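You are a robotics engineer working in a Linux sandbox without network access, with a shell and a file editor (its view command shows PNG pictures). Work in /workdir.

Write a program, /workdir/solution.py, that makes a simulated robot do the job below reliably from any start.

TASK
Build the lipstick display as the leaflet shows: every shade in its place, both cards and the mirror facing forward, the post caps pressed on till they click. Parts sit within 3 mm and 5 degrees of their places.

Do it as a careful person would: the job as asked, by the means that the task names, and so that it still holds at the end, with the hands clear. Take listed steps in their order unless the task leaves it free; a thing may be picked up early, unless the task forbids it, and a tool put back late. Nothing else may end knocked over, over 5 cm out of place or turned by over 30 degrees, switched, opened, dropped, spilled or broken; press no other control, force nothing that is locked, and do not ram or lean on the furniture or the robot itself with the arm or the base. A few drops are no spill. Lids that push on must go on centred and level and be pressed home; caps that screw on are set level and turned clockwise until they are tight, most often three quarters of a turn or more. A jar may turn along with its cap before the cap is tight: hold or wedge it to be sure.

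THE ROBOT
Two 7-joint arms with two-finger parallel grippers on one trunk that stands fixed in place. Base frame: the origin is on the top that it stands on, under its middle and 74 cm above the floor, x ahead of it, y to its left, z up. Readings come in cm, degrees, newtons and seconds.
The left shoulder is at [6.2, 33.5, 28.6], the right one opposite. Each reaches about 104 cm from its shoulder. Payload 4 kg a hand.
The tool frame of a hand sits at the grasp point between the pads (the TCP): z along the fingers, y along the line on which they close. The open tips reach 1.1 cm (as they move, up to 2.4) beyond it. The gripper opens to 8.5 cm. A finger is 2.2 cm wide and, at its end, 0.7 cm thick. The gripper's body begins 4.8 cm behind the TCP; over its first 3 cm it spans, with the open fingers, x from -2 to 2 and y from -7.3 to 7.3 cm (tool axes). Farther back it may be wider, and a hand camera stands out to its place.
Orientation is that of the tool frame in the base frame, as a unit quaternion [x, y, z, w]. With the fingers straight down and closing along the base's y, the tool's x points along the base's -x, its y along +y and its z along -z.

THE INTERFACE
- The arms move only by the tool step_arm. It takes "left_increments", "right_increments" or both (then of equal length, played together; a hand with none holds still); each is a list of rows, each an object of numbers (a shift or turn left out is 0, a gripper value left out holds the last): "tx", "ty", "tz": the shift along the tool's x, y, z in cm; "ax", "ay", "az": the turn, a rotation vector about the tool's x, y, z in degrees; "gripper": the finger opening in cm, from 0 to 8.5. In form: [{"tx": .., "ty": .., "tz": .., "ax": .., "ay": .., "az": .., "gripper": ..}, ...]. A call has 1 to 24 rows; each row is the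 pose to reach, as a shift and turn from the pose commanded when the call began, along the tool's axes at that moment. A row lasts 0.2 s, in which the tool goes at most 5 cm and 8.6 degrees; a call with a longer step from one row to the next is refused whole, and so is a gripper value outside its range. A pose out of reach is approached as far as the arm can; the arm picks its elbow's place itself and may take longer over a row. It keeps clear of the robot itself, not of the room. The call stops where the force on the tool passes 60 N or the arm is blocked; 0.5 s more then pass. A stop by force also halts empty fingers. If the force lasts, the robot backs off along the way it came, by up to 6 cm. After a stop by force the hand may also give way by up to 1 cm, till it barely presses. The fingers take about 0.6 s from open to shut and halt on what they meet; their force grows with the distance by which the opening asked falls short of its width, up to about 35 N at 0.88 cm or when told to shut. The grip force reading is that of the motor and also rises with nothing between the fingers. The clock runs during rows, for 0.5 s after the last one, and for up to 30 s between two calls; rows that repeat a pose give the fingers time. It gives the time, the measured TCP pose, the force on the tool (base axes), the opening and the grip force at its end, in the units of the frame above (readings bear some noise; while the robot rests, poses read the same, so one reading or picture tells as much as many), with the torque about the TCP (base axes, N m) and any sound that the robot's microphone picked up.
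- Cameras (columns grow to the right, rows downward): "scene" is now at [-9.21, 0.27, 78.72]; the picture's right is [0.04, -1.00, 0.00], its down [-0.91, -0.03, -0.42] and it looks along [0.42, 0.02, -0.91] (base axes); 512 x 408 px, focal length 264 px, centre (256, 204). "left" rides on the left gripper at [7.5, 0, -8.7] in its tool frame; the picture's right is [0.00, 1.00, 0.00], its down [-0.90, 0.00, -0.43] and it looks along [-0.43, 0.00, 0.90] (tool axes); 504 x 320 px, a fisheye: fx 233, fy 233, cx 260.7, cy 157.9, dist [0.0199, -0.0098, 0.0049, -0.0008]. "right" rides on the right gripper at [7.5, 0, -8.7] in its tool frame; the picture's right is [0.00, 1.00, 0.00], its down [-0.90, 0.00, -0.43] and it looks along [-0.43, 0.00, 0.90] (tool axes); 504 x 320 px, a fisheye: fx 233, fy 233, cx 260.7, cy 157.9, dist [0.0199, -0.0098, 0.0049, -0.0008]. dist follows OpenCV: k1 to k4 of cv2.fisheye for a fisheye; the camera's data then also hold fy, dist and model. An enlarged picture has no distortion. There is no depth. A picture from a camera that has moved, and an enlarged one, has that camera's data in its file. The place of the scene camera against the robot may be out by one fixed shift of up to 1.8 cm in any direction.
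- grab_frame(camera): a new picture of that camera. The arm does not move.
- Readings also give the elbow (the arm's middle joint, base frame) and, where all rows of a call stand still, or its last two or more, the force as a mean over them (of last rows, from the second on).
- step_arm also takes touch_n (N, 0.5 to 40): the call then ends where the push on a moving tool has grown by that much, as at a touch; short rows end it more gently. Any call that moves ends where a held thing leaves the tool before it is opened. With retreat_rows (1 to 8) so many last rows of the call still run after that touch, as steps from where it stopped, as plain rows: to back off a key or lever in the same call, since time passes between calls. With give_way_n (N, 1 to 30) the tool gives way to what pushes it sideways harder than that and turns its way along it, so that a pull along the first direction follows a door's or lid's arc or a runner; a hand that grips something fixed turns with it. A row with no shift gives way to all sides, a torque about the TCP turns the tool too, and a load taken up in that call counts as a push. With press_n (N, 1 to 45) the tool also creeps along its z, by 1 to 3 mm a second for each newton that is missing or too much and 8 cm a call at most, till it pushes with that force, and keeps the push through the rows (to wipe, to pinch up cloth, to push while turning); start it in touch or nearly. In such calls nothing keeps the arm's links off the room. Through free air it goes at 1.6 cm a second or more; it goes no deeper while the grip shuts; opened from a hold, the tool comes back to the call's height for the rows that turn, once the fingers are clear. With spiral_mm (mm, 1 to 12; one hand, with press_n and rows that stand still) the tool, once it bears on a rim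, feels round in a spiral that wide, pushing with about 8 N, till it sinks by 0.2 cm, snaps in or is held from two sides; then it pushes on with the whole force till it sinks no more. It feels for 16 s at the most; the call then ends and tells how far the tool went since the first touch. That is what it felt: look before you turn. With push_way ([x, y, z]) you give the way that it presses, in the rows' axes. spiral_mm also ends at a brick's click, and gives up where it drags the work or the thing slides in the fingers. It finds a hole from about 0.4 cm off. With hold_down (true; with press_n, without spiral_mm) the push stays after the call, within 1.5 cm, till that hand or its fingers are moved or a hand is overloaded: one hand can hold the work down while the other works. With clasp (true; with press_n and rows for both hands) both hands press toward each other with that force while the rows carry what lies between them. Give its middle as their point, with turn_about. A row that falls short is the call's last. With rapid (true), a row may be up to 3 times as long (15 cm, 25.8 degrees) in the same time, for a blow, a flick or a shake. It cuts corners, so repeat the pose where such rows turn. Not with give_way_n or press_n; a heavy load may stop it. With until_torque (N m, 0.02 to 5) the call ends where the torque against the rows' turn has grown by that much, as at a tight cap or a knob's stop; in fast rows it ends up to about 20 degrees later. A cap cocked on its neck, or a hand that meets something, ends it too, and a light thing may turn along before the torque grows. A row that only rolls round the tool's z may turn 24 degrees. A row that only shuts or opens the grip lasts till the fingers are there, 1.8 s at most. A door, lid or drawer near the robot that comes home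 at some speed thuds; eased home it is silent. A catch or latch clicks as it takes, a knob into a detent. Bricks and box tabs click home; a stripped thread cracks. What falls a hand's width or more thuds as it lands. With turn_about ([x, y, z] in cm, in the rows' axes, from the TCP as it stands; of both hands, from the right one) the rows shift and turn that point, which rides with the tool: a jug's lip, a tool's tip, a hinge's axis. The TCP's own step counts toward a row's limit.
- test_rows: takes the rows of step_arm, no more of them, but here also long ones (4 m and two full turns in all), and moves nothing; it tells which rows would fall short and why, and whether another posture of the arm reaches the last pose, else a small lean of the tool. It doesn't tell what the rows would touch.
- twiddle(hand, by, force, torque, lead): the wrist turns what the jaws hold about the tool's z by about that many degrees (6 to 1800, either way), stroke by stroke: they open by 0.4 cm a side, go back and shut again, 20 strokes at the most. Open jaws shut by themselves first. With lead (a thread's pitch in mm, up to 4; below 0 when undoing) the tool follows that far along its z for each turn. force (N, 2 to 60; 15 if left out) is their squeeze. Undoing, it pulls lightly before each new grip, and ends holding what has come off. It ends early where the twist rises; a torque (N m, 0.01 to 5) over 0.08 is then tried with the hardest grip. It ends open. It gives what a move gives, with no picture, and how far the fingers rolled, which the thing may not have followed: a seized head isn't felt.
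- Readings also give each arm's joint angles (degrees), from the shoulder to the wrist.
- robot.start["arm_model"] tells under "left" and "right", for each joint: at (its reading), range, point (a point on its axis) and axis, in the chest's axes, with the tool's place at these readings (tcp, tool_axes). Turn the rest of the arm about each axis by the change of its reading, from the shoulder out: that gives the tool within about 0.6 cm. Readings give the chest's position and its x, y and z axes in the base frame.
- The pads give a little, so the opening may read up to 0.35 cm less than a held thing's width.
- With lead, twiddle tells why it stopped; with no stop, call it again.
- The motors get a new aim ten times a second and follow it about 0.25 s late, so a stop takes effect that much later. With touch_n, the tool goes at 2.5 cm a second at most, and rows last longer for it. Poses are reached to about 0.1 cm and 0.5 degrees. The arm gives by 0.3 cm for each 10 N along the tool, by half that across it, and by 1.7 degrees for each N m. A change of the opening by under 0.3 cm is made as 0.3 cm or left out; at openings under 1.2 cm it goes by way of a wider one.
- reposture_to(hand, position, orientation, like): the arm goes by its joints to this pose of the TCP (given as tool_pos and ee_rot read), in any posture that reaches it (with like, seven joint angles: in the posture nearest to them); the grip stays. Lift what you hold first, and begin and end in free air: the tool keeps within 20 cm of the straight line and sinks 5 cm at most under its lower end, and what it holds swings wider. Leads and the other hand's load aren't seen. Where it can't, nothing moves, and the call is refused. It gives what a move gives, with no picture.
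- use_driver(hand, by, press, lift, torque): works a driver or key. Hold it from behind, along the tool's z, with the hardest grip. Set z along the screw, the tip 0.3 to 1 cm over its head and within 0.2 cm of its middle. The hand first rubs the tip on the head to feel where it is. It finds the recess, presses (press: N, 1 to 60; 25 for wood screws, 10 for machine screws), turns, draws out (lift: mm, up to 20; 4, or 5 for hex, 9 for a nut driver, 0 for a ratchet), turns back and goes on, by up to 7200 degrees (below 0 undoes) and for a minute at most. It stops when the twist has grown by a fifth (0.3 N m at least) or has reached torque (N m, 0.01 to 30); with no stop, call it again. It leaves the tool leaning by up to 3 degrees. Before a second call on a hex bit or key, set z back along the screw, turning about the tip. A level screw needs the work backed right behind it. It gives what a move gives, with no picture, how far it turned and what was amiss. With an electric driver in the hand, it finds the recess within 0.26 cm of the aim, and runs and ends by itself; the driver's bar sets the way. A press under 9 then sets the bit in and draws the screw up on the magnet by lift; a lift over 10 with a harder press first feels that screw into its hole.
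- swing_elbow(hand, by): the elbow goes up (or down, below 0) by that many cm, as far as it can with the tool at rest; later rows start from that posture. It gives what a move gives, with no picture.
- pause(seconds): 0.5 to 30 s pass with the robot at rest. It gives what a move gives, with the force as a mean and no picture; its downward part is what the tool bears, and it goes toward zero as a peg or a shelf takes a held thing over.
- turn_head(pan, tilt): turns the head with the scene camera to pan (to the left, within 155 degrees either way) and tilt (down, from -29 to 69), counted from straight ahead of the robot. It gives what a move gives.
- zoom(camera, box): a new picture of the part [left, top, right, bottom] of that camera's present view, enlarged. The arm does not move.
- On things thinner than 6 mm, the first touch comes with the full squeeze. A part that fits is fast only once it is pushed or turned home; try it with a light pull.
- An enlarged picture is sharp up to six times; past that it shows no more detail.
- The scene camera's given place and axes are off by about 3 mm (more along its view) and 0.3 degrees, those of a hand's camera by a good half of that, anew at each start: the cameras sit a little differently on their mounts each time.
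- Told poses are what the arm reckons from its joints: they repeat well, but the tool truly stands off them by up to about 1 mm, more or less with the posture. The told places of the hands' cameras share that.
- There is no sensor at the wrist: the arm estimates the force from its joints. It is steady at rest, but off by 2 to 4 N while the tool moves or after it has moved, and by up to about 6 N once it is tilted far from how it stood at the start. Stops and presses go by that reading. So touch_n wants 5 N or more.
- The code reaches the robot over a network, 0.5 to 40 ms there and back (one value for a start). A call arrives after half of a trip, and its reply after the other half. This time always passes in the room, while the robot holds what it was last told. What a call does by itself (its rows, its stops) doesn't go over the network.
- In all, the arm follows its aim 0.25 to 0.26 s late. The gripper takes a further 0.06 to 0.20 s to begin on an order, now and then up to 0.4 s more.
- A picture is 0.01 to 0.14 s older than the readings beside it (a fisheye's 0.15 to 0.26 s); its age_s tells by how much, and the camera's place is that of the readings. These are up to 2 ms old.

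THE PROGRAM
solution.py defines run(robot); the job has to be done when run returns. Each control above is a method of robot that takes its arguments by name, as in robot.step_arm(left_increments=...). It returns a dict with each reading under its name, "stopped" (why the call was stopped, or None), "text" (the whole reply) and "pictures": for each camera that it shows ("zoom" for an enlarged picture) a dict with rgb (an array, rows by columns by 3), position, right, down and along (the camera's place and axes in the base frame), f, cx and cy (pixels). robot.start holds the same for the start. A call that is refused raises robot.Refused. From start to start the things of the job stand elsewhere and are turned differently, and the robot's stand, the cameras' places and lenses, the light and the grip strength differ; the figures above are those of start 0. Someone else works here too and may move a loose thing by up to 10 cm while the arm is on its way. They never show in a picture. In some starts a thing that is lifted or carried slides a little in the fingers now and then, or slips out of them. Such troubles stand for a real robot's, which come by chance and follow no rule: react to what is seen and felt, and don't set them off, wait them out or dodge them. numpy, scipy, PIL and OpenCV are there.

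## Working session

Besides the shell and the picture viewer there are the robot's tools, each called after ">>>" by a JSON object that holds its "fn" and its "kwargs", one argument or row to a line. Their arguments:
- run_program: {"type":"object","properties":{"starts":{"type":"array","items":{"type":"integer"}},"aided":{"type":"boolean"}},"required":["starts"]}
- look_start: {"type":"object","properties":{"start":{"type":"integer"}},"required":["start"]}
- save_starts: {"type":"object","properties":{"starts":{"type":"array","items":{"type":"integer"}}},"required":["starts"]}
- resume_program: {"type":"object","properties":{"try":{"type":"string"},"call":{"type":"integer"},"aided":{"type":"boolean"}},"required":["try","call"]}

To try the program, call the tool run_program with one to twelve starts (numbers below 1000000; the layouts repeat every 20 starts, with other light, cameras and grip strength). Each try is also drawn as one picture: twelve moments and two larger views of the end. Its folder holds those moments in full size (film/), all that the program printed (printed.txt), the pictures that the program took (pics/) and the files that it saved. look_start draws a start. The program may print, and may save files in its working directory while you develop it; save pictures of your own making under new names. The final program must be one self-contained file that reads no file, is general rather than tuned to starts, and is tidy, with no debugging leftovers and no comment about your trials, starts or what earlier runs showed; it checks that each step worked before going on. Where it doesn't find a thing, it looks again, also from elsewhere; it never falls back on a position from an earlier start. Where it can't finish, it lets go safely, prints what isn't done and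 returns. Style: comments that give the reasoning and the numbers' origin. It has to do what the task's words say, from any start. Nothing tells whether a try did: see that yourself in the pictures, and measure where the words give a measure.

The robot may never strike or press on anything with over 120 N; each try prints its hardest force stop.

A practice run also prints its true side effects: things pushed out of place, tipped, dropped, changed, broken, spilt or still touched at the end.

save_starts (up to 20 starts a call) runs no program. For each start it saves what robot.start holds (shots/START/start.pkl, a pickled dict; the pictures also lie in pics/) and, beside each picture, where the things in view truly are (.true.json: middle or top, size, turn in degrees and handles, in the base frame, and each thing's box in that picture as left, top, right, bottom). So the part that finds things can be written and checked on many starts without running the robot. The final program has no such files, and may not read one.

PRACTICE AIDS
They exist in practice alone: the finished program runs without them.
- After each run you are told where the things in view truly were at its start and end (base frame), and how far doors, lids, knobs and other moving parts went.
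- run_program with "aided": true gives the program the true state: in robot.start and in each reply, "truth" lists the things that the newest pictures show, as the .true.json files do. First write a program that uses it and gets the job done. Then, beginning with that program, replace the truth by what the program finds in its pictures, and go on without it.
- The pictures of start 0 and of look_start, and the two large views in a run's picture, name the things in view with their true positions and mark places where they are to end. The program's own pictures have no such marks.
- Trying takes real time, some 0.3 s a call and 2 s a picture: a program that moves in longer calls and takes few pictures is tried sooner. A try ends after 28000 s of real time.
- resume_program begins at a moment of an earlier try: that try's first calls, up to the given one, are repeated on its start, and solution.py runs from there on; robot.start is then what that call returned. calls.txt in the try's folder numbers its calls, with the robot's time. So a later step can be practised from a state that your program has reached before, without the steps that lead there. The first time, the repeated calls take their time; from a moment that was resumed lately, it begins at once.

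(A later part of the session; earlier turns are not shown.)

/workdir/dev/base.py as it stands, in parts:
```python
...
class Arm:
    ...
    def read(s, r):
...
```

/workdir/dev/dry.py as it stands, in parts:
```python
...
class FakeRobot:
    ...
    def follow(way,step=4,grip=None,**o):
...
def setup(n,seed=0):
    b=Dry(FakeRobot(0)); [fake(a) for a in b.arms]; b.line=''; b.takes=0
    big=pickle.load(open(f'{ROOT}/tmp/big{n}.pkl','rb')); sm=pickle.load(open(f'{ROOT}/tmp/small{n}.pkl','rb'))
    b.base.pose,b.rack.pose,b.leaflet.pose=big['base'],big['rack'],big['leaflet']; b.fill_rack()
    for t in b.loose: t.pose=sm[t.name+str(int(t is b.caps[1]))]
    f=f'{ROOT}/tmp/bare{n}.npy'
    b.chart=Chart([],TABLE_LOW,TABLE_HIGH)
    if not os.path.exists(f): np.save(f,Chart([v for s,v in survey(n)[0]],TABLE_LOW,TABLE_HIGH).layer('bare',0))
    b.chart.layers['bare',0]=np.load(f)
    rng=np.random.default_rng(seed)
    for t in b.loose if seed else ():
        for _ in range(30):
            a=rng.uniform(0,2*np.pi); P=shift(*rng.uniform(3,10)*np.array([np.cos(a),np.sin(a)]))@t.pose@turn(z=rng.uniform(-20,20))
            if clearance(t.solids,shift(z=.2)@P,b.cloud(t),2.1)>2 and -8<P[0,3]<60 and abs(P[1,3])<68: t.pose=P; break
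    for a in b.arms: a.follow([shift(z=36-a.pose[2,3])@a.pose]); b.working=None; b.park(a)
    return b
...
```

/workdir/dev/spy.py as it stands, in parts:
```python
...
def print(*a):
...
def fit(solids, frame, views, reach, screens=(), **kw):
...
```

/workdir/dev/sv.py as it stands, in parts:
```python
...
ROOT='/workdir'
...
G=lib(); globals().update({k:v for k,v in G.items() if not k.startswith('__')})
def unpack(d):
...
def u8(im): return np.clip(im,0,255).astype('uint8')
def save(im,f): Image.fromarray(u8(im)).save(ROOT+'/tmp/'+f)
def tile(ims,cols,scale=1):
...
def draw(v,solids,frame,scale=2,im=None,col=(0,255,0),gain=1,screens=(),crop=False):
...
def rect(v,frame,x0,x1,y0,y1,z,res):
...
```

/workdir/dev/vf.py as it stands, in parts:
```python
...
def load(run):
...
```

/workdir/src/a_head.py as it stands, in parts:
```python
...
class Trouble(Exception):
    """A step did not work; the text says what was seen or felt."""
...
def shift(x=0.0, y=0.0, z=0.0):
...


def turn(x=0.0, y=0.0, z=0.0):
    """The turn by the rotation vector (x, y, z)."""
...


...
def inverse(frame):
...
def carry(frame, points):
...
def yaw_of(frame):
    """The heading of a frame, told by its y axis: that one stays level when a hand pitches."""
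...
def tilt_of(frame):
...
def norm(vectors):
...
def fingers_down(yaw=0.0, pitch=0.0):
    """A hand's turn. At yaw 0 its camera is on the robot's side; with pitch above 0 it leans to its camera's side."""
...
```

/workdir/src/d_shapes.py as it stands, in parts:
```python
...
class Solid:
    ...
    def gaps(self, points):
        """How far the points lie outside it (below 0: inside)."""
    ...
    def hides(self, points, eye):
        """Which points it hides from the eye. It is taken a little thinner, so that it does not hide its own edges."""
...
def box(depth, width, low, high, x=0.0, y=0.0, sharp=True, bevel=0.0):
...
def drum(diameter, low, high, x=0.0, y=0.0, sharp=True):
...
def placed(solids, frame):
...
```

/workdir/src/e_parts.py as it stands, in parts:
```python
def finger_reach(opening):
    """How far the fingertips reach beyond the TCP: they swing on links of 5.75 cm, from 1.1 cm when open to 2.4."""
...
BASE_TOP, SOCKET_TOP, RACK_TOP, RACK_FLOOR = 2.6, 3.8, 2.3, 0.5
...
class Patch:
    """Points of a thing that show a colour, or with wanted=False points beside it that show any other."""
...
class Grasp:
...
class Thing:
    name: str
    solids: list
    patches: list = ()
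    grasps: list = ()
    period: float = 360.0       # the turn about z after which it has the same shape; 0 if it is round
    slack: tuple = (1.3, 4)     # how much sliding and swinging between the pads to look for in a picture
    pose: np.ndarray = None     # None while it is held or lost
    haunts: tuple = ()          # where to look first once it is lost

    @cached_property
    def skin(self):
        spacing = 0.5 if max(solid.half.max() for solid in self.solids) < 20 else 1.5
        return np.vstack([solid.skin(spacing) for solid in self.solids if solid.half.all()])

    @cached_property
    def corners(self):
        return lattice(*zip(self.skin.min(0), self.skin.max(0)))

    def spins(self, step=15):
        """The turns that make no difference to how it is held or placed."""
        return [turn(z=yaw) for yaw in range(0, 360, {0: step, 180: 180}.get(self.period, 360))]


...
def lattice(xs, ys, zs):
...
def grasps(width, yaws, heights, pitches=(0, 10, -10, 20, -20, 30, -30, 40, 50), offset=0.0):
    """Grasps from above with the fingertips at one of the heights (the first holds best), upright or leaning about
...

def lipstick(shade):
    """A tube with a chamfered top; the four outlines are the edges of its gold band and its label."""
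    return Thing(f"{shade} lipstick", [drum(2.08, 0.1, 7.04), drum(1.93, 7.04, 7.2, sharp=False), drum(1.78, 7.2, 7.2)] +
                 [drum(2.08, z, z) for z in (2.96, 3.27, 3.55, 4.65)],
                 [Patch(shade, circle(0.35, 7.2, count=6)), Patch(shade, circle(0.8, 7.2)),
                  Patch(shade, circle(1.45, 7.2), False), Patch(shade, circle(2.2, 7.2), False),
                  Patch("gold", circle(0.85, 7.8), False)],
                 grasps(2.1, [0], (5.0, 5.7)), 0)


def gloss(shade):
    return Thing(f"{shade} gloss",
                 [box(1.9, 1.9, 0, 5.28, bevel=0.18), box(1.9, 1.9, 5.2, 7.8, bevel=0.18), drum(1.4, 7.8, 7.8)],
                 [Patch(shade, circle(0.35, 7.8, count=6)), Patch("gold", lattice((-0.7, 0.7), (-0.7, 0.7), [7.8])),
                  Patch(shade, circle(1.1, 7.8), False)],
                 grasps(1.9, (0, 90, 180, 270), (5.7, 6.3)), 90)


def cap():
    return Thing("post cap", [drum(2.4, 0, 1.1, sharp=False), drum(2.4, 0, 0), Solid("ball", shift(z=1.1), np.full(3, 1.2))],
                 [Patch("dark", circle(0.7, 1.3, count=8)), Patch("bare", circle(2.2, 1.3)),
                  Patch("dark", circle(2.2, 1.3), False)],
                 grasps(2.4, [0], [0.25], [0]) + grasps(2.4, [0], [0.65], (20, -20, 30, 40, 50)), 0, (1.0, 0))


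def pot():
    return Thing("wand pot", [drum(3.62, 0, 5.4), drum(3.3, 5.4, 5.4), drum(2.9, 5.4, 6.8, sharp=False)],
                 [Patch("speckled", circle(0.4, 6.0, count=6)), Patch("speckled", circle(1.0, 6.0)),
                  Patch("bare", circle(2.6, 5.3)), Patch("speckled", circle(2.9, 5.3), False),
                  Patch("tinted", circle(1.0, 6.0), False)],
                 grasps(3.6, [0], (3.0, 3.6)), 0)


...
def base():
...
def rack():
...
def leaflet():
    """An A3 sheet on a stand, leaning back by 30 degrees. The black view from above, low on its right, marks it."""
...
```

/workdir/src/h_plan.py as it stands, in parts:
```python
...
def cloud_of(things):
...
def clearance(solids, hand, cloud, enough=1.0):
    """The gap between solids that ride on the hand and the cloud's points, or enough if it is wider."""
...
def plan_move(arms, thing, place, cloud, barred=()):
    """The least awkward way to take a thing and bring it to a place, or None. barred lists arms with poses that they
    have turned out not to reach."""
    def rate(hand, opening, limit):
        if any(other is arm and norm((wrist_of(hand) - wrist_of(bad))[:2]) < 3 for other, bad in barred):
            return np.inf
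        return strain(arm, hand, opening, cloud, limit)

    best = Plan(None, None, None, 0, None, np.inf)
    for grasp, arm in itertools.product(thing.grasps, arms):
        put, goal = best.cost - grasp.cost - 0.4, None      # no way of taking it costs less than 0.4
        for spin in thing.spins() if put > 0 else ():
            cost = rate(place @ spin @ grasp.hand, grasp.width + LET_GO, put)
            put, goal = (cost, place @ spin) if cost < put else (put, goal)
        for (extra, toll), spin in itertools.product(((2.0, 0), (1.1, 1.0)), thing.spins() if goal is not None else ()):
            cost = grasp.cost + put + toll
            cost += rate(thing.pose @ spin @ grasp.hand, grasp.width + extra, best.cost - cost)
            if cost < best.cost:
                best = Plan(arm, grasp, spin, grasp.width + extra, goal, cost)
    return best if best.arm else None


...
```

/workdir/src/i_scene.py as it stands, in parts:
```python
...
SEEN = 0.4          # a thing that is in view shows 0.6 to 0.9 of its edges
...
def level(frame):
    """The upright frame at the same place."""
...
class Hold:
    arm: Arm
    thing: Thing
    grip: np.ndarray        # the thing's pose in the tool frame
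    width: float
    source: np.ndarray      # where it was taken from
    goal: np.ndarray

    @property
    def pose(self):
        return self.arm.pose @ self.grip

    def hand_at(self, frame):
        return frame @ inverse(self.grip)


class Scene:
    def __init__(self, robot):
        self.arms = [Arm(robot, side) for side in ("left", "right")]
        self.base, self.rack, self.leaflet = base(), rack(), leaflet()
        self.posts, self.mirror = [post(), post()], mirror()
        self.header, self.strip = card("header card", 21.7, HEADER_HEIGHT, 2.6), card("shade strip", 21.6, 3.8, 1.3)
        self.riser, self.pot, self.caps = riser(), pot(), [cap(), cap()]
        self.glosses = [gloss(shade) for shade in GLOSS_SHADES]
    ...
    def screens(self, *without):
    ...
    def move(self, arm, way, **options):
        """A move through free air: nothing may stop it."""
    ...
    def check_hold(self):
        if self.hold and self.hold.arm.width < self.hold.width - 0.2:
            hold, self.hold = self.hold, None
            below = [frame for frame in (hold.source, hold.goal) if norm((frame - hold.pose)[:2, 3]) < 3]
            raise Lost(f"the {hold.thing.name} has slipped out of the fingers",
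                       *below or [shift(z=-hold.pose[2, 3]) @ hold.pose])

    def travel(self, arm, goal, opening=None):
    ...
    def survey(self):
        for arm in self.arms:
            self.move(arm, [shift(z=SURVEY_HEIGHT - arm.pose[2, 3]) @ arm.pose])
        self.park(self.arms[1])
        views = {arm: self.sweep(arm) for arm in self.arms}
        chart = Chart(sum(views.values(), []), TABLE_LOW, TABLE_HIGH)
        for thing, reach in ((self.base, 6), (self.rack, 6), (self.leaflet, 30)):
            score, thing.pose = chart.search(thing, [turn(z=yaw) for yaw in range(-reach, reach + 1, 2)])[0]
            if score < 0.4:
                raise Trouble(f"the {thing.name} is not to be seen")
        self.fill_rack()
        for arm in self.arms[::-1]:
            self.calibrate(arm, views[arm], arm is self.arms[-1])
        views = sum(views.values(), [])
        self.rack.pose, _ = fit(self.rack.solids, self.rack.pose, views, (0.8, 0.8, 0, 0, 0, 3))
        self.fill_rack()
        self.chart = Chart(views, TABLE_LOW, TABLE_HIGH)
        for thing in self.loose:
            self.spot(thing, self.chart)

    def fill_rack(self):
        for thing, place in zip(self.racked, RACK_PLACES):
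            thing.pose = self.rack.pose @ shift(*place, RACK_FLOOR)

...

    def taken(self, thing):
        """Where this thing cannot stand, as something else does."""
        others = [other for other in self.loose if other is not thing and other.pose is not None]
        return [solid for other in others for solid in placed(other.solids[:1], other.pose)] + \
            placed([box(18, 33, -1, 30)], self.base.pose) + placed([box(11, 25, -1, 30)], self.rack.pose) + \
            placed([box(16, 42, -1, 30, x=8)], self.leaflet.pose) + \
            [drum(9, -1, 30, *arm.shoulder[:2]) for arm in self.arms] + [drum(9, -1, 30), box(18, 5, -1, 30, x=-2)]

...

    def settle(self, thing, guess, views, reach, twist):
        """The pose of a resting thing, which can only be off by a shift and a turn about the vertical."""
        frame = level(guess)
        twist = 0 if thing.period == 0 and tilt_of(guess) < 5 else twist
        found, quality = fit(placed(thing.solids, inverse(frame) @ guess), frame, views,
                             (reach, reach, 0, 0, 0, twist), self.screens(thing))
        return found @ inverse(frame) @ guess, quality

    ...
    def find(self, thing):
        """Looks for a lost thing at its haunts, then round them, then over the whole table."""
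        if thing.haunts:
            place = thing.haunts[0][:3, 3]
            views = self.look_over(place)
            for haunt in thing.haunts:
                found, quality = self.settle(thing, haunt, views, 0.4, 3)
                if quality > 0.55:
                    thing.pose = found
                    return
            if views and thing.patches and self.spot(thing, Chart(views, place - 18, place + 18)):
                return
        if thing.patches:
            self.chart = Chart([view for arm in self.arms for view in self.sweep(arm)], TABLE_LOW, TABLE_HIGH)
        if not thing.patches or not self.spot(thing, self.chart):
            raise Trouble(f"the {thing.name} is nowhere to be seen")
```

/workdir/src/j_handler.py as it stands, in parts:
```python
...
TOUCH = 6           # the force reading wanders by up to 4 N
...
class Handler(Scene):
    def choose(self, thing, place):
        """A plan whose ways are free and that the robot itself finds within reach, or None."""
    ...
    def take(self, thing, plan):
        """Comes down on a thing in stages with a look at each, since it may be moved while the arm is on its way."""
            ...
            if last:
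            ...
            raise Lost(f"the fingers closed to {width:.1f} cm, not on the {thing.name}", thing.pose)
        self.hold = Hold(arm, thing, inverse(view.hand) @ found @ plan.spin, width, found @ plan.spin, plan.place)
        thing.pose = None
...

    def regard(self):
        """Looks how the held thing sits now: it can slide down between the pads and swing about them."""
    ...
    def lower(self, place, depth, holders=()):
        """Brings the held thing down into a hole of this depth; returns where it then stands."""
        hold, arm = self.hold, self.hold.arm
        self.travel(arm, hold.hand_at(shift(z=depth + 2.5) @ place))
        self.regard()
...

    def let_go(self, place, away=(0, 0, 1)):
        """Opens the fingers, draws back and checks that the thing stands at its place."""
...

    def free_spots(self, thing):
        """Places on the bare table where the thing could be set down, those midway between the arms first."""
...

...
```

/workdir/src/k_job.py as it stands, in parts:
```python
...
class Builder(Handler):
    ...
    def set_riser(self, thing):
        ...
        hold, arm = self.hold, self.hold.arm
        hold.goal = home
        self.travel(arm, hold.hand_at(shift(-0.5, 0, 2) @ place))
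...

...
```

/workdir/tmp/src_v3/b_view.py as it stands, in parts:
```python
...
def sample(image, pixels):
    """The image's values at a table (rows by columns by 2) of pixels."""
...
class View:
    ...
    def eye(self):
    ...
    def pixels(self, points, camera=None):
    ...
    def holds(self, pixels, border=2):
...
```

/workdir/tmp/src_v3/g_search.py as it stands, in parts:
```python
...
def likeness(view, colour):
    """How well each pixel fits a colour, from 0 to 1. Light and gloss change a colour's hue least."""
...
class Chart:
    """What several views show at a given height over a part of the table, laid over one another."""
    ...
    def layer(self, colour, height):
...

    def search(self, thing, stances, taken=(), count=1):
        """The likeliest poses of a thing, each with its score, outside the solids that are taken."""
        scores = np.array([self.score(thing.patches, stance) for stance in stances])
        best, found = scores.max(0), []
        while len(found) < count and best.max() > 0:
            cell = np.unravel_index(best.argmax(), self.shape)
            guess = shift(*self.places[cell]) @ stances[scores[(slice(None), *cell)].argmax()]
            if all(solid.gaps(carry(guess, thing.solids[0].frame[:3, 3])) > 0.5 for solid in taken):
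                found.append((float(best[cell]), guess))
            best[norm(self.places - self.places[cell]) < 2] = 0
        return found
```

View /workdir/tmp/a.png

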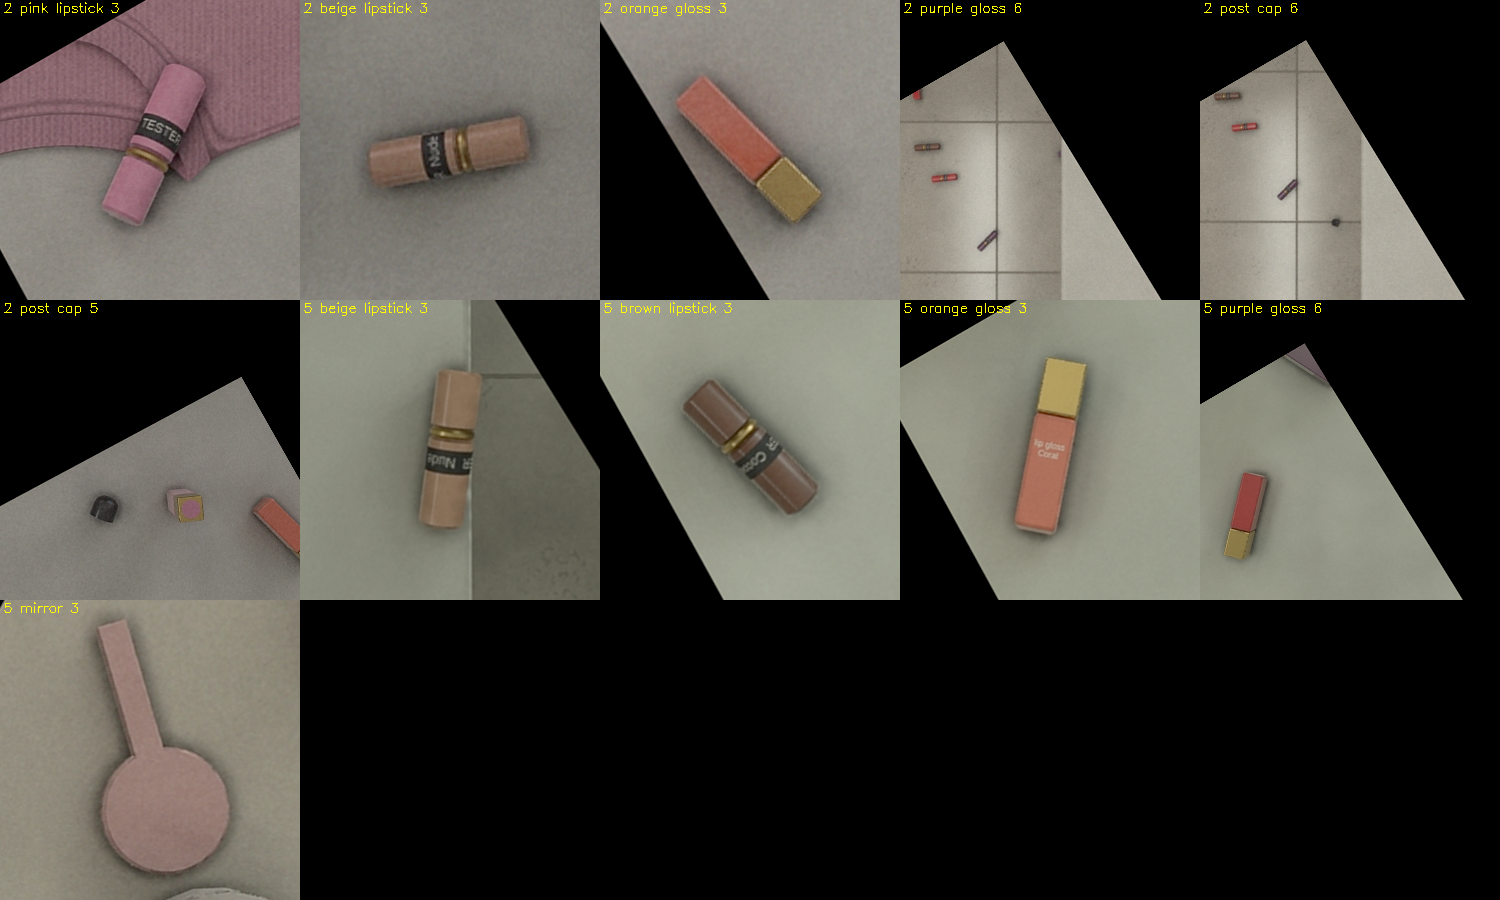

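```bash
cd /workdir && cp -r src tmp/src_v4 && python3 - <<'EOF'
def edit(p,*pairs):
    s=open(p).read()
    for a,b in zip(pairs[::2],pairs[1::2]):
        assert a in s,(p,a)
        s=s.replace(a,b)
    open(p,'w').write(s)

edit('src/e_parts.py',
"""    pose: np.ndarray = None     # None while it is held or lost
""","""    flank: list = ()            # the patches that show when it lies on its back
    low_grasps: list = ()       # the grasps by which it can then be stood up
    pose: np.ndarray = None     # None while it is held or lost
""",
"""    def spins(self, step=15):""","""    @property
    def fallen(self):
        return tilt_of(self.pose) > 45

    def stances(self):
        \"\"\"How it can stand with its middle over the origin.\"\"\"
        step = 15 if self.period == 90 else 5
        return [turn(z=yaw) for yaw in np.arange(-self.period / 2, self.period / 2, step)] or [np.eye(4)]

    def lying(self):
        \"\"\"How it can lie with its middle over the origin.\"\"\"
        radius, _, length = self.corners.max(0)
        return [turn(z=yaw) @ shift(-length / 2, 0, radius) @ turn(y=90) for yaw in range(0, 360, 10)]

    def spins(self, step=15):""",
"""def lipstick(shade):""",'''def low_grasps(width, yaws, height):
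    """Grasps that share a quarter turn between taking a lying thing and setting it upright. Both times the corners of
    the fingertips, 1.1 cm from their middle, stay 0.25 cm over the table."""
    result = []
    for yaw, pitch in itertools.product(yaws, (45, -45, 60, -60, -70)):
        sine, cosine = np.sin(np.radians(abs(pitch))), np.cos(np.radians(pitch))
        past_axis = min((width / 2 - 0.25 - 1.1 * cosine) / sine, 0.9)
        middle = max(height, 0.25 + 1.1 * sine + past_axis * cosine)
        result.append(Grasp(shift(z=middle) @ fingers_down(yaw, pitch) @ shift(z=past_axis - finger_reach(width)), width, 0))
    return result


def lipstick(shade):''',
"""                 grasps(2.1, [0], (5.0, 5.7)), 0)""","""                 grasps(2.1, [0], (5.0, 5.7)), 0,
                 flank=[Patch(shade, lattice([-0.9], (-0.45, 0.45), zs)) for zs in ((0.5, 1.4, 2.3), (5.2, 6, 6.7))] +
                 [Patch(shade, lattice([-0.9], (-0.45, 0, 0.45), (3.85, 4.35)), False),
                  Patch(shade, lattice([0], (-1.7, 1.7), (1, 3.6, 6.2)), False), Patch(shade, lattice([0], [0], (-1, 8.2)), False)],
                 low_grasps=low_grasps(2.1, [0], 4.8))""",
"""                 grasps(1.9, (0, 90, 180, 270), (5.7, 6.3)), 90)""","""                 grasps(1.9, (0, 90, 180, 270), (5.7, 6.3)), 90,
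                 flank=[Patch(shade, lattice([-0.95], (-0.5, 0.5), (0.5, 1.6, 2.7, 4.8))),
                        Patch("gold", lattice([-0.95], (-0.5, 0.5), (5.7, 6.5, 7.3))),
                        Patch(shade, lattice([0], (-1.6, 1.6), (1, 2.6, 4.2)), False)],
                 low_grasps=low_grasps(1.9, (0, 180), 6.2))""",
"""grasps(2.4, [0], [0.65], (20, -20, 30, 40, 50)), 0, (1.0, 0))""","""grasps(2.4, [0], [0.65], (20, -20, 30, 40, 50)), 0, (1.0, 0),
                 flank=[Patch("dark", lattice([-0.3], (-0.5, 0, 0.5), (0.6, 1.1, 1.6))),
                        Patch("dark", lattice([0], (-2, 2), (-0.8, 1.1, 3)), False)],
                 low_grasps=low_grasps(2.4, [0], 0))""",
"""                 grasps(3.6, [0], (3.0, 3.6)), 0)""","""                 grasps(3.6, [0], (3.0, 3.6)), 0,
                 flank=[Patch("speckled", lattice([-0.8], (-0.8, 0, 0.8), (5.9, 6.4))),
                        Patch("bare", lattice([-1.7], (-0.5, 0.5), (1, 2.5, 4)))],
                 low_grasps=low_grasps(3.6, [0], 3.6))""")

edit('src/g_search.py',
'''    def search(self, thing, stances, taken=(), count=1):
        """The likeliest poses of a thing, each with its score, outside the solids that are taken."""
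        scores = np.array([self.score(thing.patches, stance) for stance in stances])
        best, found = scores.max(0), []
        while len(found) < count and best.max() > 0:
            cell = np.unravel_index(best.argmax(), self.shape)
            guess = shift(*self.places[cell]) @ stances[scores[(slice(None), *cell)].argmax()]
            if all(solid.gaps(carry(guess, thing.solids[0].frame[:3, 3])) > 0.5 for solid in taken):
                found.append((float(best[cell]), guess))
            best[norm(self.places - self.places[cell]) < 2] = 0
        return found
''','''    def search(self, patches, stances, taken=(), count=1, turns=1):
        """Scores and poses for the likeliest places outside the solids that are taken, each with its likeliest turns."""
        scores = np.array([self.score(patches, stance) for stance in stances])
        best, found = scores.max(0), []
        while len(found) < count * turns and best.max() > 0:
            cell = np.unravel_index(best.argmax(), self.shape)
            if all(solid.gaps(np.r_[self.places[cell], 1 + stances[0][2, 3]]) > 0.5 for solid in taken):
                here = scores[(slice(None), *cell)]
                found += [(float(here[i]), shift(*self.places[cell]) @ stances[i]) for i in np.argsort(-here)[:turns]]
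            best[norm(self.places - self.places[cell]) < 2] = 0
        return found
''')

edit('src/h_plan.py',"itertools.product(thing.grasps, arms)","itertools.product(thing.low_grasps if thing.fallen else thing.grasps, arms)")

s=open('src/i_scene.py').read()
a=s.index("    def taken(self"); b=s.index("    def settle(self")
s=s[:a]+'''    def taken(self, thing, height):
        """Where this thing cannot be, as something else is; base and rack count up to this height."""
        others = [other for other in self.loose if other is not thing and other.pose is not None]
        return [solid for other in others for solid in placed(other.solids[:1], other.pose)] + \\
            placed([box(18, 33, -1, height)], self.base.pose) + placed([box(11, 25, -1, height)], self.rack.pose) + \\
            placed([box(16, 42, -1, 30, x=8)], self.leaflet.pose) + \\
            [drum(9, -1, 30, *arm.shoulder[:2]) for arm in self.arms] + [drum(9, -1, 30), box(18, 5, -1, 30, x=-2)]

    def spot(self, thing, chart, fallen=False):
        """Looks for a thing by its colours and keeps the guess that its edges bear out best."""
        guesses = chart.search(thing.patches, thing.stances(), self.taken(thing, 30), 3)
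        for floor in (0, BASE_TOP) if fallen and thing.flank else ():
            lying = [shift(z=floor) @ stance for stance in thing.lying()]
            guesses += chart.search(thing.flank, lying, self.taken(thing, BASE_TOP), 2, len(lying))
        best, thing.pose = 0.15, None
        for score, guess in sorted(guesses, key=lambda guess: -guess[0]):
            if score > best:
                near = sorted((view for view in chart.views if view.holds(view.pixels(guess[:3, 3]))),
                              key=lambda view: norm(view.eye - guess[:3, 3]))[:3]
                found, quality = self.settle(thing, guess, near, 0.6, 15 if thing.period == 90 else 6)
                if tilt_of(found) > 45:     # it may lie on something
                    found, quality = fit(thing.solids, found, near, (0.6, 0.2, 0.2, 2, 8, 0), self.screens(thing))
                if quality > SEEN and score * quality > best:
                    best, thing.pose = score * quality, found
        return thing.pose is not None

'''+s[b:]
open('src/i_scene.py','w').write(s)
edit('src/i_scene.py',
"chart.search(thing, [turn(z=yaw)","chart.search(thing.patches, [turn(z=yaw)",
"Chart(views, place - 18, place + 18)):","Chart(views, place - 18, place + 18), True):",
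"not self.spot(thing, self.chart):\n            raise","not self.spot(thing, self.chart, True):\n            raise",
"""    source: np.ndarray      # where it was taken from
    goal: np.ndarray
""","""    rests: list             # where it was taken from, and where else it may come to rest if it slips out
""",
"for frame in (hold.source, hold.goal) if","for frame in hold.rests if",
"""        for thing in self.loose:
            self.spot(thing, self.chart)
""","""        for thing in self.loose:
            self.spot(thing, self.chart)
        # The floor may have the table's colour, but whatever lies between the things' feet is table.
        feet = self.cloud()
        self.table = cv2.convexHull(feet[feet[:, 2] < 1, :2].astype(np.float32))
""")

s=open('src/j_handler.py').read()
a=s.index("    def free_spots(self")
s=s[:a]+'''    def set_down(self, place):
        """Lowers the held thing till it touches a flat top, and lets it go."""
        hold, arm = self.hold, self.hold.arm
        hold.rests.append(place)
        self.travel(arm, hold.hand_at(shift(z=2.5) @ place))
        self.regard()
        self.move(arm, [hold.hand_at(shift(z=1) @ place)])
        arm.follow([hold.hand_at(shift(z=-1) @ place)], step=0.1, touch_n=TOUCH)
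        self.let_go(place)

    def free_spots(self, thing):
        """Places on the bare table where the thing could be set down, those midway between the arms first."""
        cloud, bare = self.cloud(thing), self.chart.layer("bare", 0)
        for x, y in sorted(itertools.product(range(12, 60, 4), range(-56, 60, 4)), key=lambda at: np.hypot(at[0] - 24, at[1])):
            cells = ((thing.skin[:, :2] + (x, y) - self.chart.low) / Chart.CELL).astype(int)
            if cv2.pointPolygonTest(self.table, (x, y), True) > 3 and bare[tuple(cells.T)].mean() > 0.6 and \\
                    clearance(thing.solids, shift(x, y, 0.2), cloud, 3.1) > 3:
                yield shift(x, y)

    def fetch(self, thing, place):
        """Takes a thing so that it can be brought to the place. One that has fallen over, or that no one grasp gets
        there, is first stood on a free spot. Returns the place, turned as the grasp needs it."""
        plan = None if thing.fallen else self.choose(thing, place)
        if plan is None and thing in self.loose:
            cloud = self.cloud(thing)
            for spot in itertools.islice(self.free_spots(thing), 40):
                onward = plan_move(self.arms, replace(thing, pose=spot), place, cloud, self.barred)
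                first = onward and self.choose(thing, spot)
                if first:
                    self.take(thing, first)
                    self.set_down(first.place)
                    plan = self.choose(thing, place)
                    break
        if plan is None:
            raise Trouble(f"no arm can bring the {thing.name} to its place")
        self.take(thing, plan)
        return plan.place

    def put_back(self, thing):
        """Frees the hand: the held thing goes back to where it was taken from, or else down where the hand is."""
        hold = self.hold
        try:
            if thing in self.racked:
                self.let_go(self.lower(hold.rests[0], RACK_TOP - RACK_FLOOR))
            else:
                self.set_down(hold.rests[0])
        except Trouble:
            if not self.hold:
                raise
            hold.arm.follow([shift(z=-hold.pose[2, 3] - 0.5) @ hold.arm.pose], step=0.4, touch_n=TOUCH)
            self.let_go(hold.pose)
'''
open('src/j_handler.py','w').write(s)
edit('src/j_handler.py',"width, found @ plan.spin, plan.place)","width, [found @ plan.spin])",
"""        self.travel(arm, hold.hand_at(shift(z=depth + 2.5) @ place))""","""        hold.rests += [place, shift(z=depth) @ place]
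        self.travel(arm, hold.hand_at(shift(z=depth + 2.5) @ place))""")
edit('src/k_job.py',"hold.goal = home","hold.rests += [home, place]")
edit('dev/dry.py',"    for a in b.arms: a.follow([shift(z=36","    feet=cloud_of(b0); b.table=cv2.convexHull(feet[feet[:,2]<1,:2].astype('float32'))\n    for a in b.arms: a.follow([shift(z=36",
"    rng=np.random.default_rng(seed)\n","    rng=np.random.default_rng(seed); b0=[replace(t) for t in b.things]\n")
EOF
cd dev; cat > ly2.py <<'EOF'
from dry import *
G['fit']=fit
ims=[]
for s in (2,5):
    D=pickle.load(open(f'{ROOT}/runs/019_start{s}/drop.pkl','rb'))
    for d in D[:-1]:
        T=[o for o in d['truth'] if all(w in o['name'].split() for w in d['name'].split())]
        c=np.array(T[0]['centre']) if T else np.r_[d['at'],1]
        if c[2]<-5 or d['at']==(55,55) or d['at']==(40,55) or d['name'] in('mirror','post'): continue
        b=Builder(FakeRobot(0))
        for t,(n,P) in zip(b.things,d['things']): t.pose=P
        th=[t for t in b.things if t.name==d['name']][-1]
        V=[unpack(v) for v in d['views']]; p=np.r_[d['at'],0]; t0=time.time()
        ok=b.spot(th,Chart(V,p-18,p+18),True)
        if not ok: print(s,d['name'],'none'); continue
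        mid=carry(th.pose,(0,0,th.corners[:,2].max()/2))
        print(s,d['name'],mid.round(2),c,round(tilt_of(th.pose)),round(time.time()-t0,1))
        v=min((v for v in V if v.holds(v.pixels(mid),20)),key=lambda v:norm(v.eye-mid)); ims.append(draw(v,th.solids,th.pose,2,crop=30))
save(tile(ims,5),'a.png')
EOF
rm -f ../tmp/a.png; python3 ly2.py
```

```text
2 pink lipstick [62.52  0.85  1.26] [62.4  1.   1.2] 87 1.1
2 beige lipstick [  7.91 -47.11   1.06] [  8.  -47.1   1. ] 90 1.3
2 orange gloss [ 23.13 -57.09   1.01] [ 23.2 -57.1   1. ] 91 1.0
2 post cap [ 25.5  -39.74   1.15] [ 31 -44   1] 0 9.1
5 beige lipstick [ 25.15 -40.23   1.27] [ 25.  -40.2   1. ] 92 0.8
5 brown lipstick [ 15.3  -16.09   1.15] [ 15.1 -16.1   1. ] 93 1.7
5 orange gloss [ 42.09 -30.23   0.87] [ 42.  -30.2   1. ] 88 0.9
5 purple gloss [ 45.98 -12.32   1.04] [ 37 -17   1] 90 0.9
```

View /workdir/tmp/a.png

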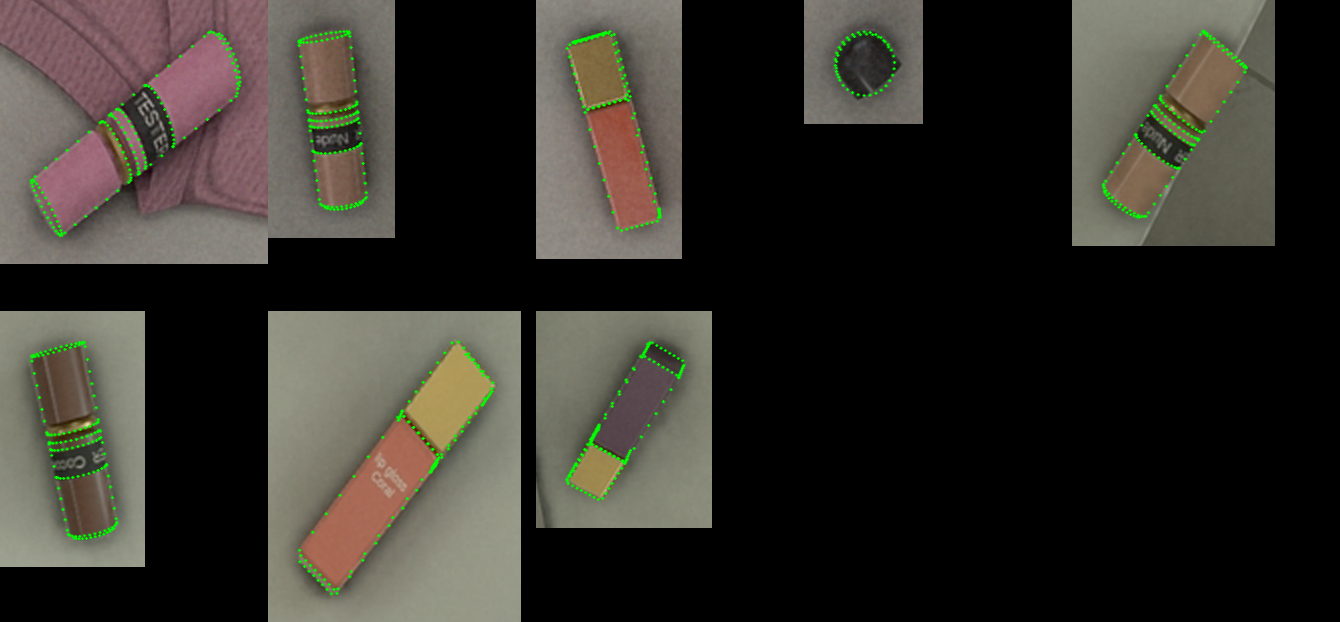

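```bash
cd /workdir/dev; cat > ly3.py <<'EOF'
from dry import *
G['fit']=fit
ims=[]
for s,name in ((2,'pink lipstick'),(2,'beige lipstick'),(5,'brown lipstick'),(2,'post cap')):
    D=pickle.load(open(f'{ROOT}/runs/019_start{s}/drop.pkl','rb'))
    d=[d for d in D if d['name']==name][-1]
    b=Builder(FakeRobot(0))
    for t,(n,P) in zip(b.things,d['things']): t.pose=P
    th=[t for t in b.things if t.name==d['name']][-1]
    V=[unpack(v) for v in d['views']]; p=np.r_[d['at'],0]
    b.spot(th,Chart(V,p-18,p+18),True)
    V=[v for v in V if v.holds(v.pixels(th.pose[:3,3]),20)]
    if name!='post cap':
      for v in sorted(V,key=lambda v:norm(v.eye-th.pose[:3,3]))[:2]:
        e=carry(inverse(th.pose),v.eye); a0=np.arctan2(e[1],e[0])
        Z,A=np.meshgrid(np.arange(-.4,7.6,.0125),a0+np.linspace(-.9,.9,100))
        im=sample(v.rgb,v.pixels(carry(th.pose,np.stack([1.04*np.cos(A),1.04*np.sin(A),Z],-1)))).copy(); im=u8(255*(im/255)**.7)
        for z in (0,2.96,3.27,3.55,4.65,7.04): im[:25,int((z+.4)/.0125)]=(0,255,0)
        ims.append(im)
    else:
        ims.append(np.hstack([u8(255*(rect(v,shift(*th.pose[:2,3]),-2,2,-2,2,1.1,.02)/255)**.55) for v in V[:3]]))
        for yaw in range(0,360,20):
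            g=shift(*th.pose[:2,3])@th.lying()[yaw//10]; f,q=b.settle(th,g,V[:3],.6,6); print(yaw,round(q,2),end='; ')
        print('up',b.settle(th,th.pose,V[:3],.6,0)[1])
save(tile(ims,2),'a.png')
EOF
rm -f ../tmp/a.png; python3 ly3.py
```

```text
0 0.72; 20 0.63; 40 0.6; 60 0.65; 80 0.67; 100 0.63; 120 0.62; 140 0.63; 160 0.63; 180 0.56; 200 0.64; 220 0.6; 240 0.52; 260 0.6; 280 0.63; 300 0.69; 320 0.69; 340 0.69; up 0.7121435598406316
```

View /workdir/tmp/a.png

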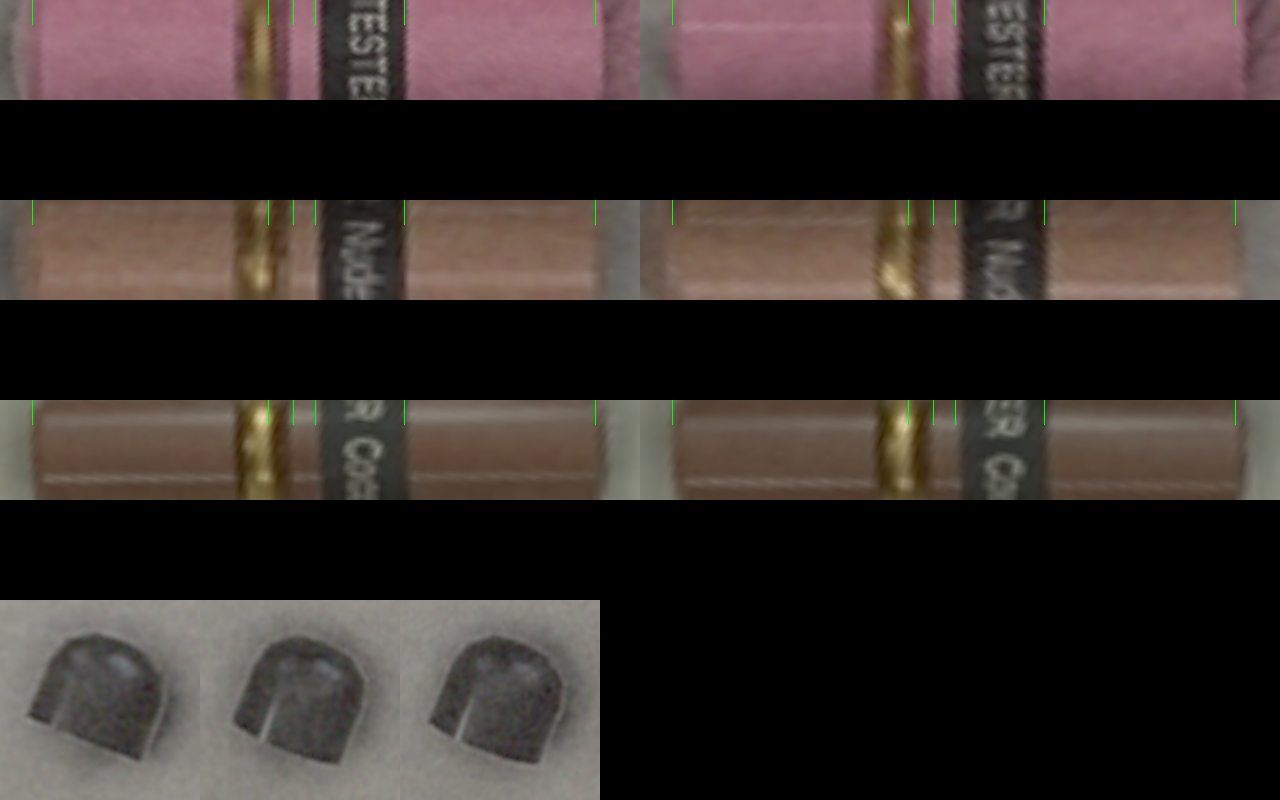

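```bash
cd /workdir/dev; cat > ly4.py <<'EOF'
from dry import *
G['fit']=fit
def iou(th,frame,views):
    steps=np.arange(-3,3,.08); ground=carry(level(frame),lattice(steps,steps,[0])); ground[:,2]=0; out=[]
    for v in views:
        cov=np.any([s.hides(ground,v.eye) for s in placed(th.solids,frame)],0)
        g=sample(v.smooth,v.pixels(ground)[None])[0].sum(-1)
        out.append(-np.corrcoef(cov,g)[0,1])
    return np.mean(out)
def test(b,th,V):
    V=sorted([v for v in V if v.holds(v.pixels(th.pose[:3,3]),20)],key=lambda v:norm(v.eye-th.pose[:3,3]))[:3]; o=[]
    for yaw in range(0,360,20):
        f,q=b.settle(th,shift(*th.pose[:2,3])@th.lying()[yaw//10],V,.6,6); o.append((round(iou(th,f,V),3),round(q,2),yaw))
    f,q=b.settle(th,th.pose,V,.6,0); print('up',round(iou(th,f,V),3),round(q,2),'lying',[tuple(map(float,x)) for x in sorted(o)[::-1][:3]])
d=[d for d in pickle.load(open(f'{ROOT}/runs/019_start2/drop.pkl','rb')) if d['name']=='post cap'][-1]
b=Builder(FakeRobot(0))
for t,(n,P) in zip(b.things,d['things']): t.pose=P
th=b.caps[1]; V=[unpack(v) for v in d['views']]; p=np.r_[d['at'],0]
b.spot(th,Chart(V,p-18,p+18)); test(b,th,V)
for n in (0,3,11):
    b=setup(n); b.__class__=Builder; V=[v for s,v in survey(n)[0]]
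    for th in b.caps: test(b,th,V)
EOF
python3 ly4.py
```

```text
up 0.868 0.71 lying [(0.887, 0.67, 80.0), (0.886, 0.65, 60.0), (0.883, 0.63, 100.0)]
up 0.901 0.81 lying [(0.887, 0.57, 20.0), (0.874, 0.57, 0.0), (0.868, 0.59, 40.0)]
up 0.794 0.62 lying [(0.816, 0.64, 340.0), (0.816, 0.63, 0.0), (0.813, 0.58, 80.0)]
up 0.902 0.68 lying [(0.899, 0.65, 80.0), (0.895, 0.59, 60.0), (0.885, 0.67, 180.0)]
up 0.907 0.67 lying [(0.897, 0.63, 100.0), (0.889, 0.64, 80.0), (0.889, 0.62, 120.0)]
up 0.9 0.75 lying [(0.897, 0.68, 60.0), (0.895, 0.69, 80.0), (0.894, 0.66, 40.0)]
up 0.893 0.76 lying [(0.871, 0.62, 220.0), (0.867, 0.57, 300.0), (0.866, 0.63, 260.0)]
```

```bash
cd /workdir/dev; cat > ly5.py <<'EOF'
exec(open('ly4.py').read().split("b.spot(th")[0])
b.spot(th,Chart(V,p-18,p+18))
V=sorted([v for v in V if v.holds(v.pixels(th.pose[:3,3]),20)],key=lambda v:norm(v.eye-th.pose[:3,3]))[:3]; ims=[]
for yaw in (340,80):
    f,q=b.settle(th,shift(*th.pose[:2,3])@th.lying()[yaw//10],V,.6,6); print(iou(th,f,V),q,f[:3,3],yaw_of(f))
    ims+=[draw(v,th.solids,f,6,crop=30,gain=1.5) for v in V]
save(tile(ims,3),'a.png')
EOF
rm -f ../tmp/a.png; python3 ly5.py
```

```text
0.861052925179123 0.6927731084595056 [ 24.613 -39.716   1.2  ] -20.245763770503416
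0.88668192211101 0.6666345539222522 [ 25.406 -40.828   1.2  ] 83.2487692889756
```

View /workdir/tmp/a.png

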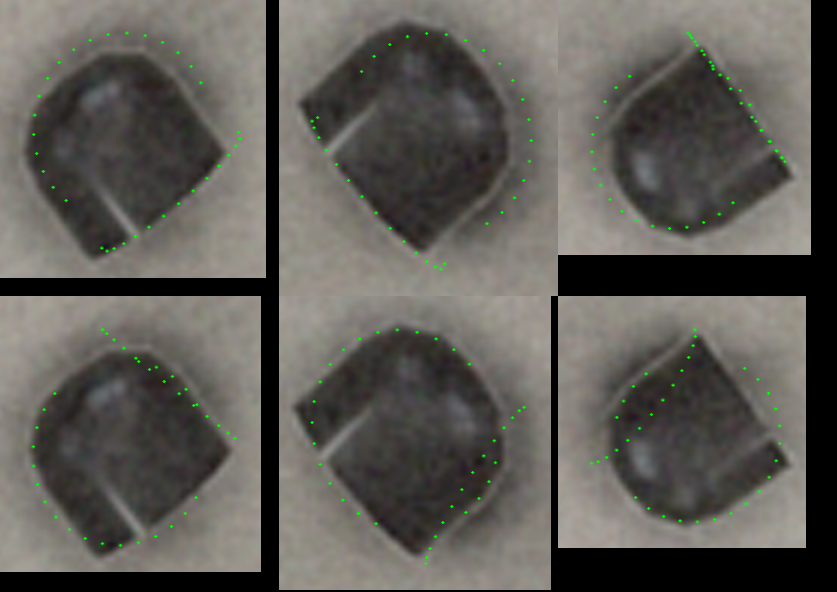

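```bash
cd /workdir/dev; cat > ly6.py <<'EOF'
from dry import *
G['fit']=fit
def test(b,th,V):
  V=sorted([v for v in V if v.holds(v.pixels(th.pose[:3,3]),20)],key=lambda v:norm(v.eye-th.pose[:3,3]))[:3]
  g0=[v.grain for v in V]
  th.solids=[drum(2.38,0,1.15),Solid('ball',shift(z=1.12),np.full(3,1.19))]; 
  for k in (4,10):
    for v,g in zip(V,g0): v.grain=g*k
    o=[]
    for yaw in range(0,360,10):
        f,q=b.settle(th,shift(*th.pose[:2,3])@th.lying()[yaw//10],V,.6,6); o.append((round(q,2),round(yaw_of(f))))
    f,q=b.settle(th,th.pose,V,.6,0); print(k,np.round(g0,2),'up',round(q,2),'lying',sorted(o)[::-1][:4])
  for v,g in zip(V,g0): v.grain=g
d=[d for d in pickle.load(open(f'{ROOT}/runs/019_start2/drop.pkl','rb')) if d['name']=='post cap'][-1]
b=Builder(FakeRobot(0))
for t,(n,P) in zip(b.things,d['things']): t.pose=P
th=b.caps[1]; V=[unpack(v) for v in d['views']]; p=np.r_[d['at'],0]
b.spot(th,Chart(V,p-18,p+18)); test(b,th,V)
for n in (0,3):
    b=setup(n); b.__class__=Builder; V=[v for s,v in survey(n)[0]]
    for th in b.caps: test(b,th,V)
EOF
python3 ly6.py
```

```text
4 [0.17 0.17 0.17] up 0.57 lying [(0.46, -22), (0.45, -22), (0.43, -10), (0.41, -8)]
10 [0.17 0.17 0.17] up 0.29 lying [(0.24, -22), (0.24, -22), (0.21, -10), (0.21, -11)]
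4 [0.13 0.12 0.14] up 0.71 lying [(0.53, 37), (0.53, 36), (0.52, 24), (0.51, 22)]
10 [0.13 0.12 0.14] up 0.56 lying [(0.39, 37), (0.39, 35), (0.39, 25), (0.38, 40)]
4 [0.12 0.13 0.13] up 0.55 lying [(0.46, 79), (0.46, 76), (0.46, 70), (0.45, 92)]
10 [0.12 0.13 0.13] up 0.42 lying [(0.29, 79), (0.29, 76), (0.28, 94), (0.28, 71)]
4 [0.13 0.14 0.15] up 0.65 lying [(0.52, 161), (0.52, 159), (0.52, -14), (0.52, -15)]
10 [0.13 0.14 0.15] up 0.49 lying [(0.36, 160), (0.36, 52), (0.35, 161), (0.35, 73)]
4 [0.13 0.13 0.13] up 0.66 lying [(0.52, 55), (0.51, 70), (0.51, 51), (0.51, 46)]
10 [0.13 0.13 0.13] up 0.51 lying [(0.35, 55), (0.35, 50), (0.35, 23), (0.35, 22)]
```

```bash
cd /workdir/dev; cat > ly7.py <<'EOF'
from dry import *
G['fit']=fit
def shadow_fit(th,frame,views,cell=.05):
    middle=carry(frame,th.corners.mean(0)); total=0
    steps=np.arange(-56,57)*cell; ground=lattice(middle[0]+steps,middle[1]+steps,[frame[2,3]-1.2*(tilt_of(frame)>45)]).reshape(113,113,3)
    inner=ground[16:-16,16:-16]
    for v in views:
        # centre on where the middle is seen
        off=(middle-v.eye)*(ground[0,0,2]-middle[2])/(middle[2]-v.eye[2]); 
        cov=np.any([s.hides(inner.reshape(-1,3)+off*(1,1,0),v.eye) for s in placed(th.solids,frame)],0).reshape(81,81)
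        dark=sample(likeness(v,'dark'),v.pixels(ground+off*(1,1,0))) if MODE else -sample(v.smooth,v.pixels(ground+off*(1,1,0))).sum(-1)
        total=total+cv2.matchTemplate(dark,cov.astype('float32'),cv2.TM_CCOEFF_NORMED)/len(views)
    i=np.unravel_index(total.argmax(),total.shape)
    return shift(*(np.array(i)-16)*cell)@frame,float(total.max())
def test(b,th,V):
  global MODE
  V=sorted([v for v in V if v.holds(v.pixels(th.pose[:3,3]),20)],key=lambda v:norm(v.eye-th.pose[:3,3]))[:3]
  for MODE in (0,1):
    o=[]
    for yaw in range(0,360,10):
        f,q=shadow_fit(th,shift(*th.pose[:2,3])@th.lying()[yaw//10],V); o.append((round(q,3),round(yaw_of(f))))
    f,q=shadow_fit(th,th.pose,V); print(MODE,'up',round(q,3),(f-th.pose)[:2,3].round(2),'lying',sorted(o)[::-1][:4])
d=[d for d in pickle.load(open(f'{ROOT}/runs/019_start2/drop.pkl','rb')) if d['name']=='post cap'][-1]
b=Builder(FakeRobot(0))
for t,(n,P) in zip(b.things,d['things']): t.pose=P
th=b.caps[1]; V=[unpack(v) for v in d['views']]; p=np.r_[d['at'],0]
b.spot(th,Chart(V,p-18,p+18)); test(b,th,V)
for n in (0,3,11):
    b=setup(n); b.__class__=Builder; V=[v for s,v in survey(n)[0]]
    for th in b.caps: test(b,th,V)
EOF
time python3 ly7.py
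```

```text
0 up 0.864 [ 0.05 -0.05] lying [(0.893, -20), (0.89, -30), (0.877, 70), (0.877, -10)]
1 up 0.878 [ 0.05 -0.05] lying [(0.91, -20), (0.903, -30), (0.889, -10), (0.888, 70)]
0 up 0.888 [0.5  0.25] lying [(0.832, 30), (0.83, 40), (0.83, 20), (0.827, 50)]
1 up 0.89 [0.5  0.25] lying [(0.819, 40), (0.819, 30), (0.818, 20), (0.818, -50)]
0 up 0.848 [0.05 0.4 ] lying [(0.838, 160), (0.838, 150), (0.838, 140), (0.837, 170)]
1 up 0.863 [0.05 0.4 ] lying [(0.845, 160), (0.845, 140), (0.844, 170), (0.844, 150)]
0 up 0.901 [0.25 0.25] lying [(0.899, 80), (0.899, 70), (0.896, 60), (0.894, 90)]
1 up 0.906 [0.25 0.25] lying [(0.893, 70), (0.892, 80), (0.891, 60), (0.886, 90)]
0 up 0.902 [0.1  0.35] lying [(0.889, 100), (0.887, 110), (0.886, 90), (0.883, 80)]
1 up 0.901 [0.1  0.35] lying [(0.874, 100), (0.872, 110), (0.87, 120), (0.869, 90)]
0 up 0.9 [0.05 0.45] lying [(0.904, 80), (0.902, 70), (0.901, 90), (0.897, 60)]
1 up 0.914 [0.05 0.5 ] lying [(0.911, 80), (0.909, 70), (0.906, 90), (0.905, 60)]
0 up 0.9 [0.05 0.3 ] lying [(0.878, 130), (0.877, 140), (0.876, 120), (0.874, 110)]
1 up 0.925 [0.05 0.3 ] lying [(0.89, 130), (0.889, 140), (0.887, 120), (0.886, 150)]
real	0m13.190s
user	0m12.838s
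sys	0m0.124s
```

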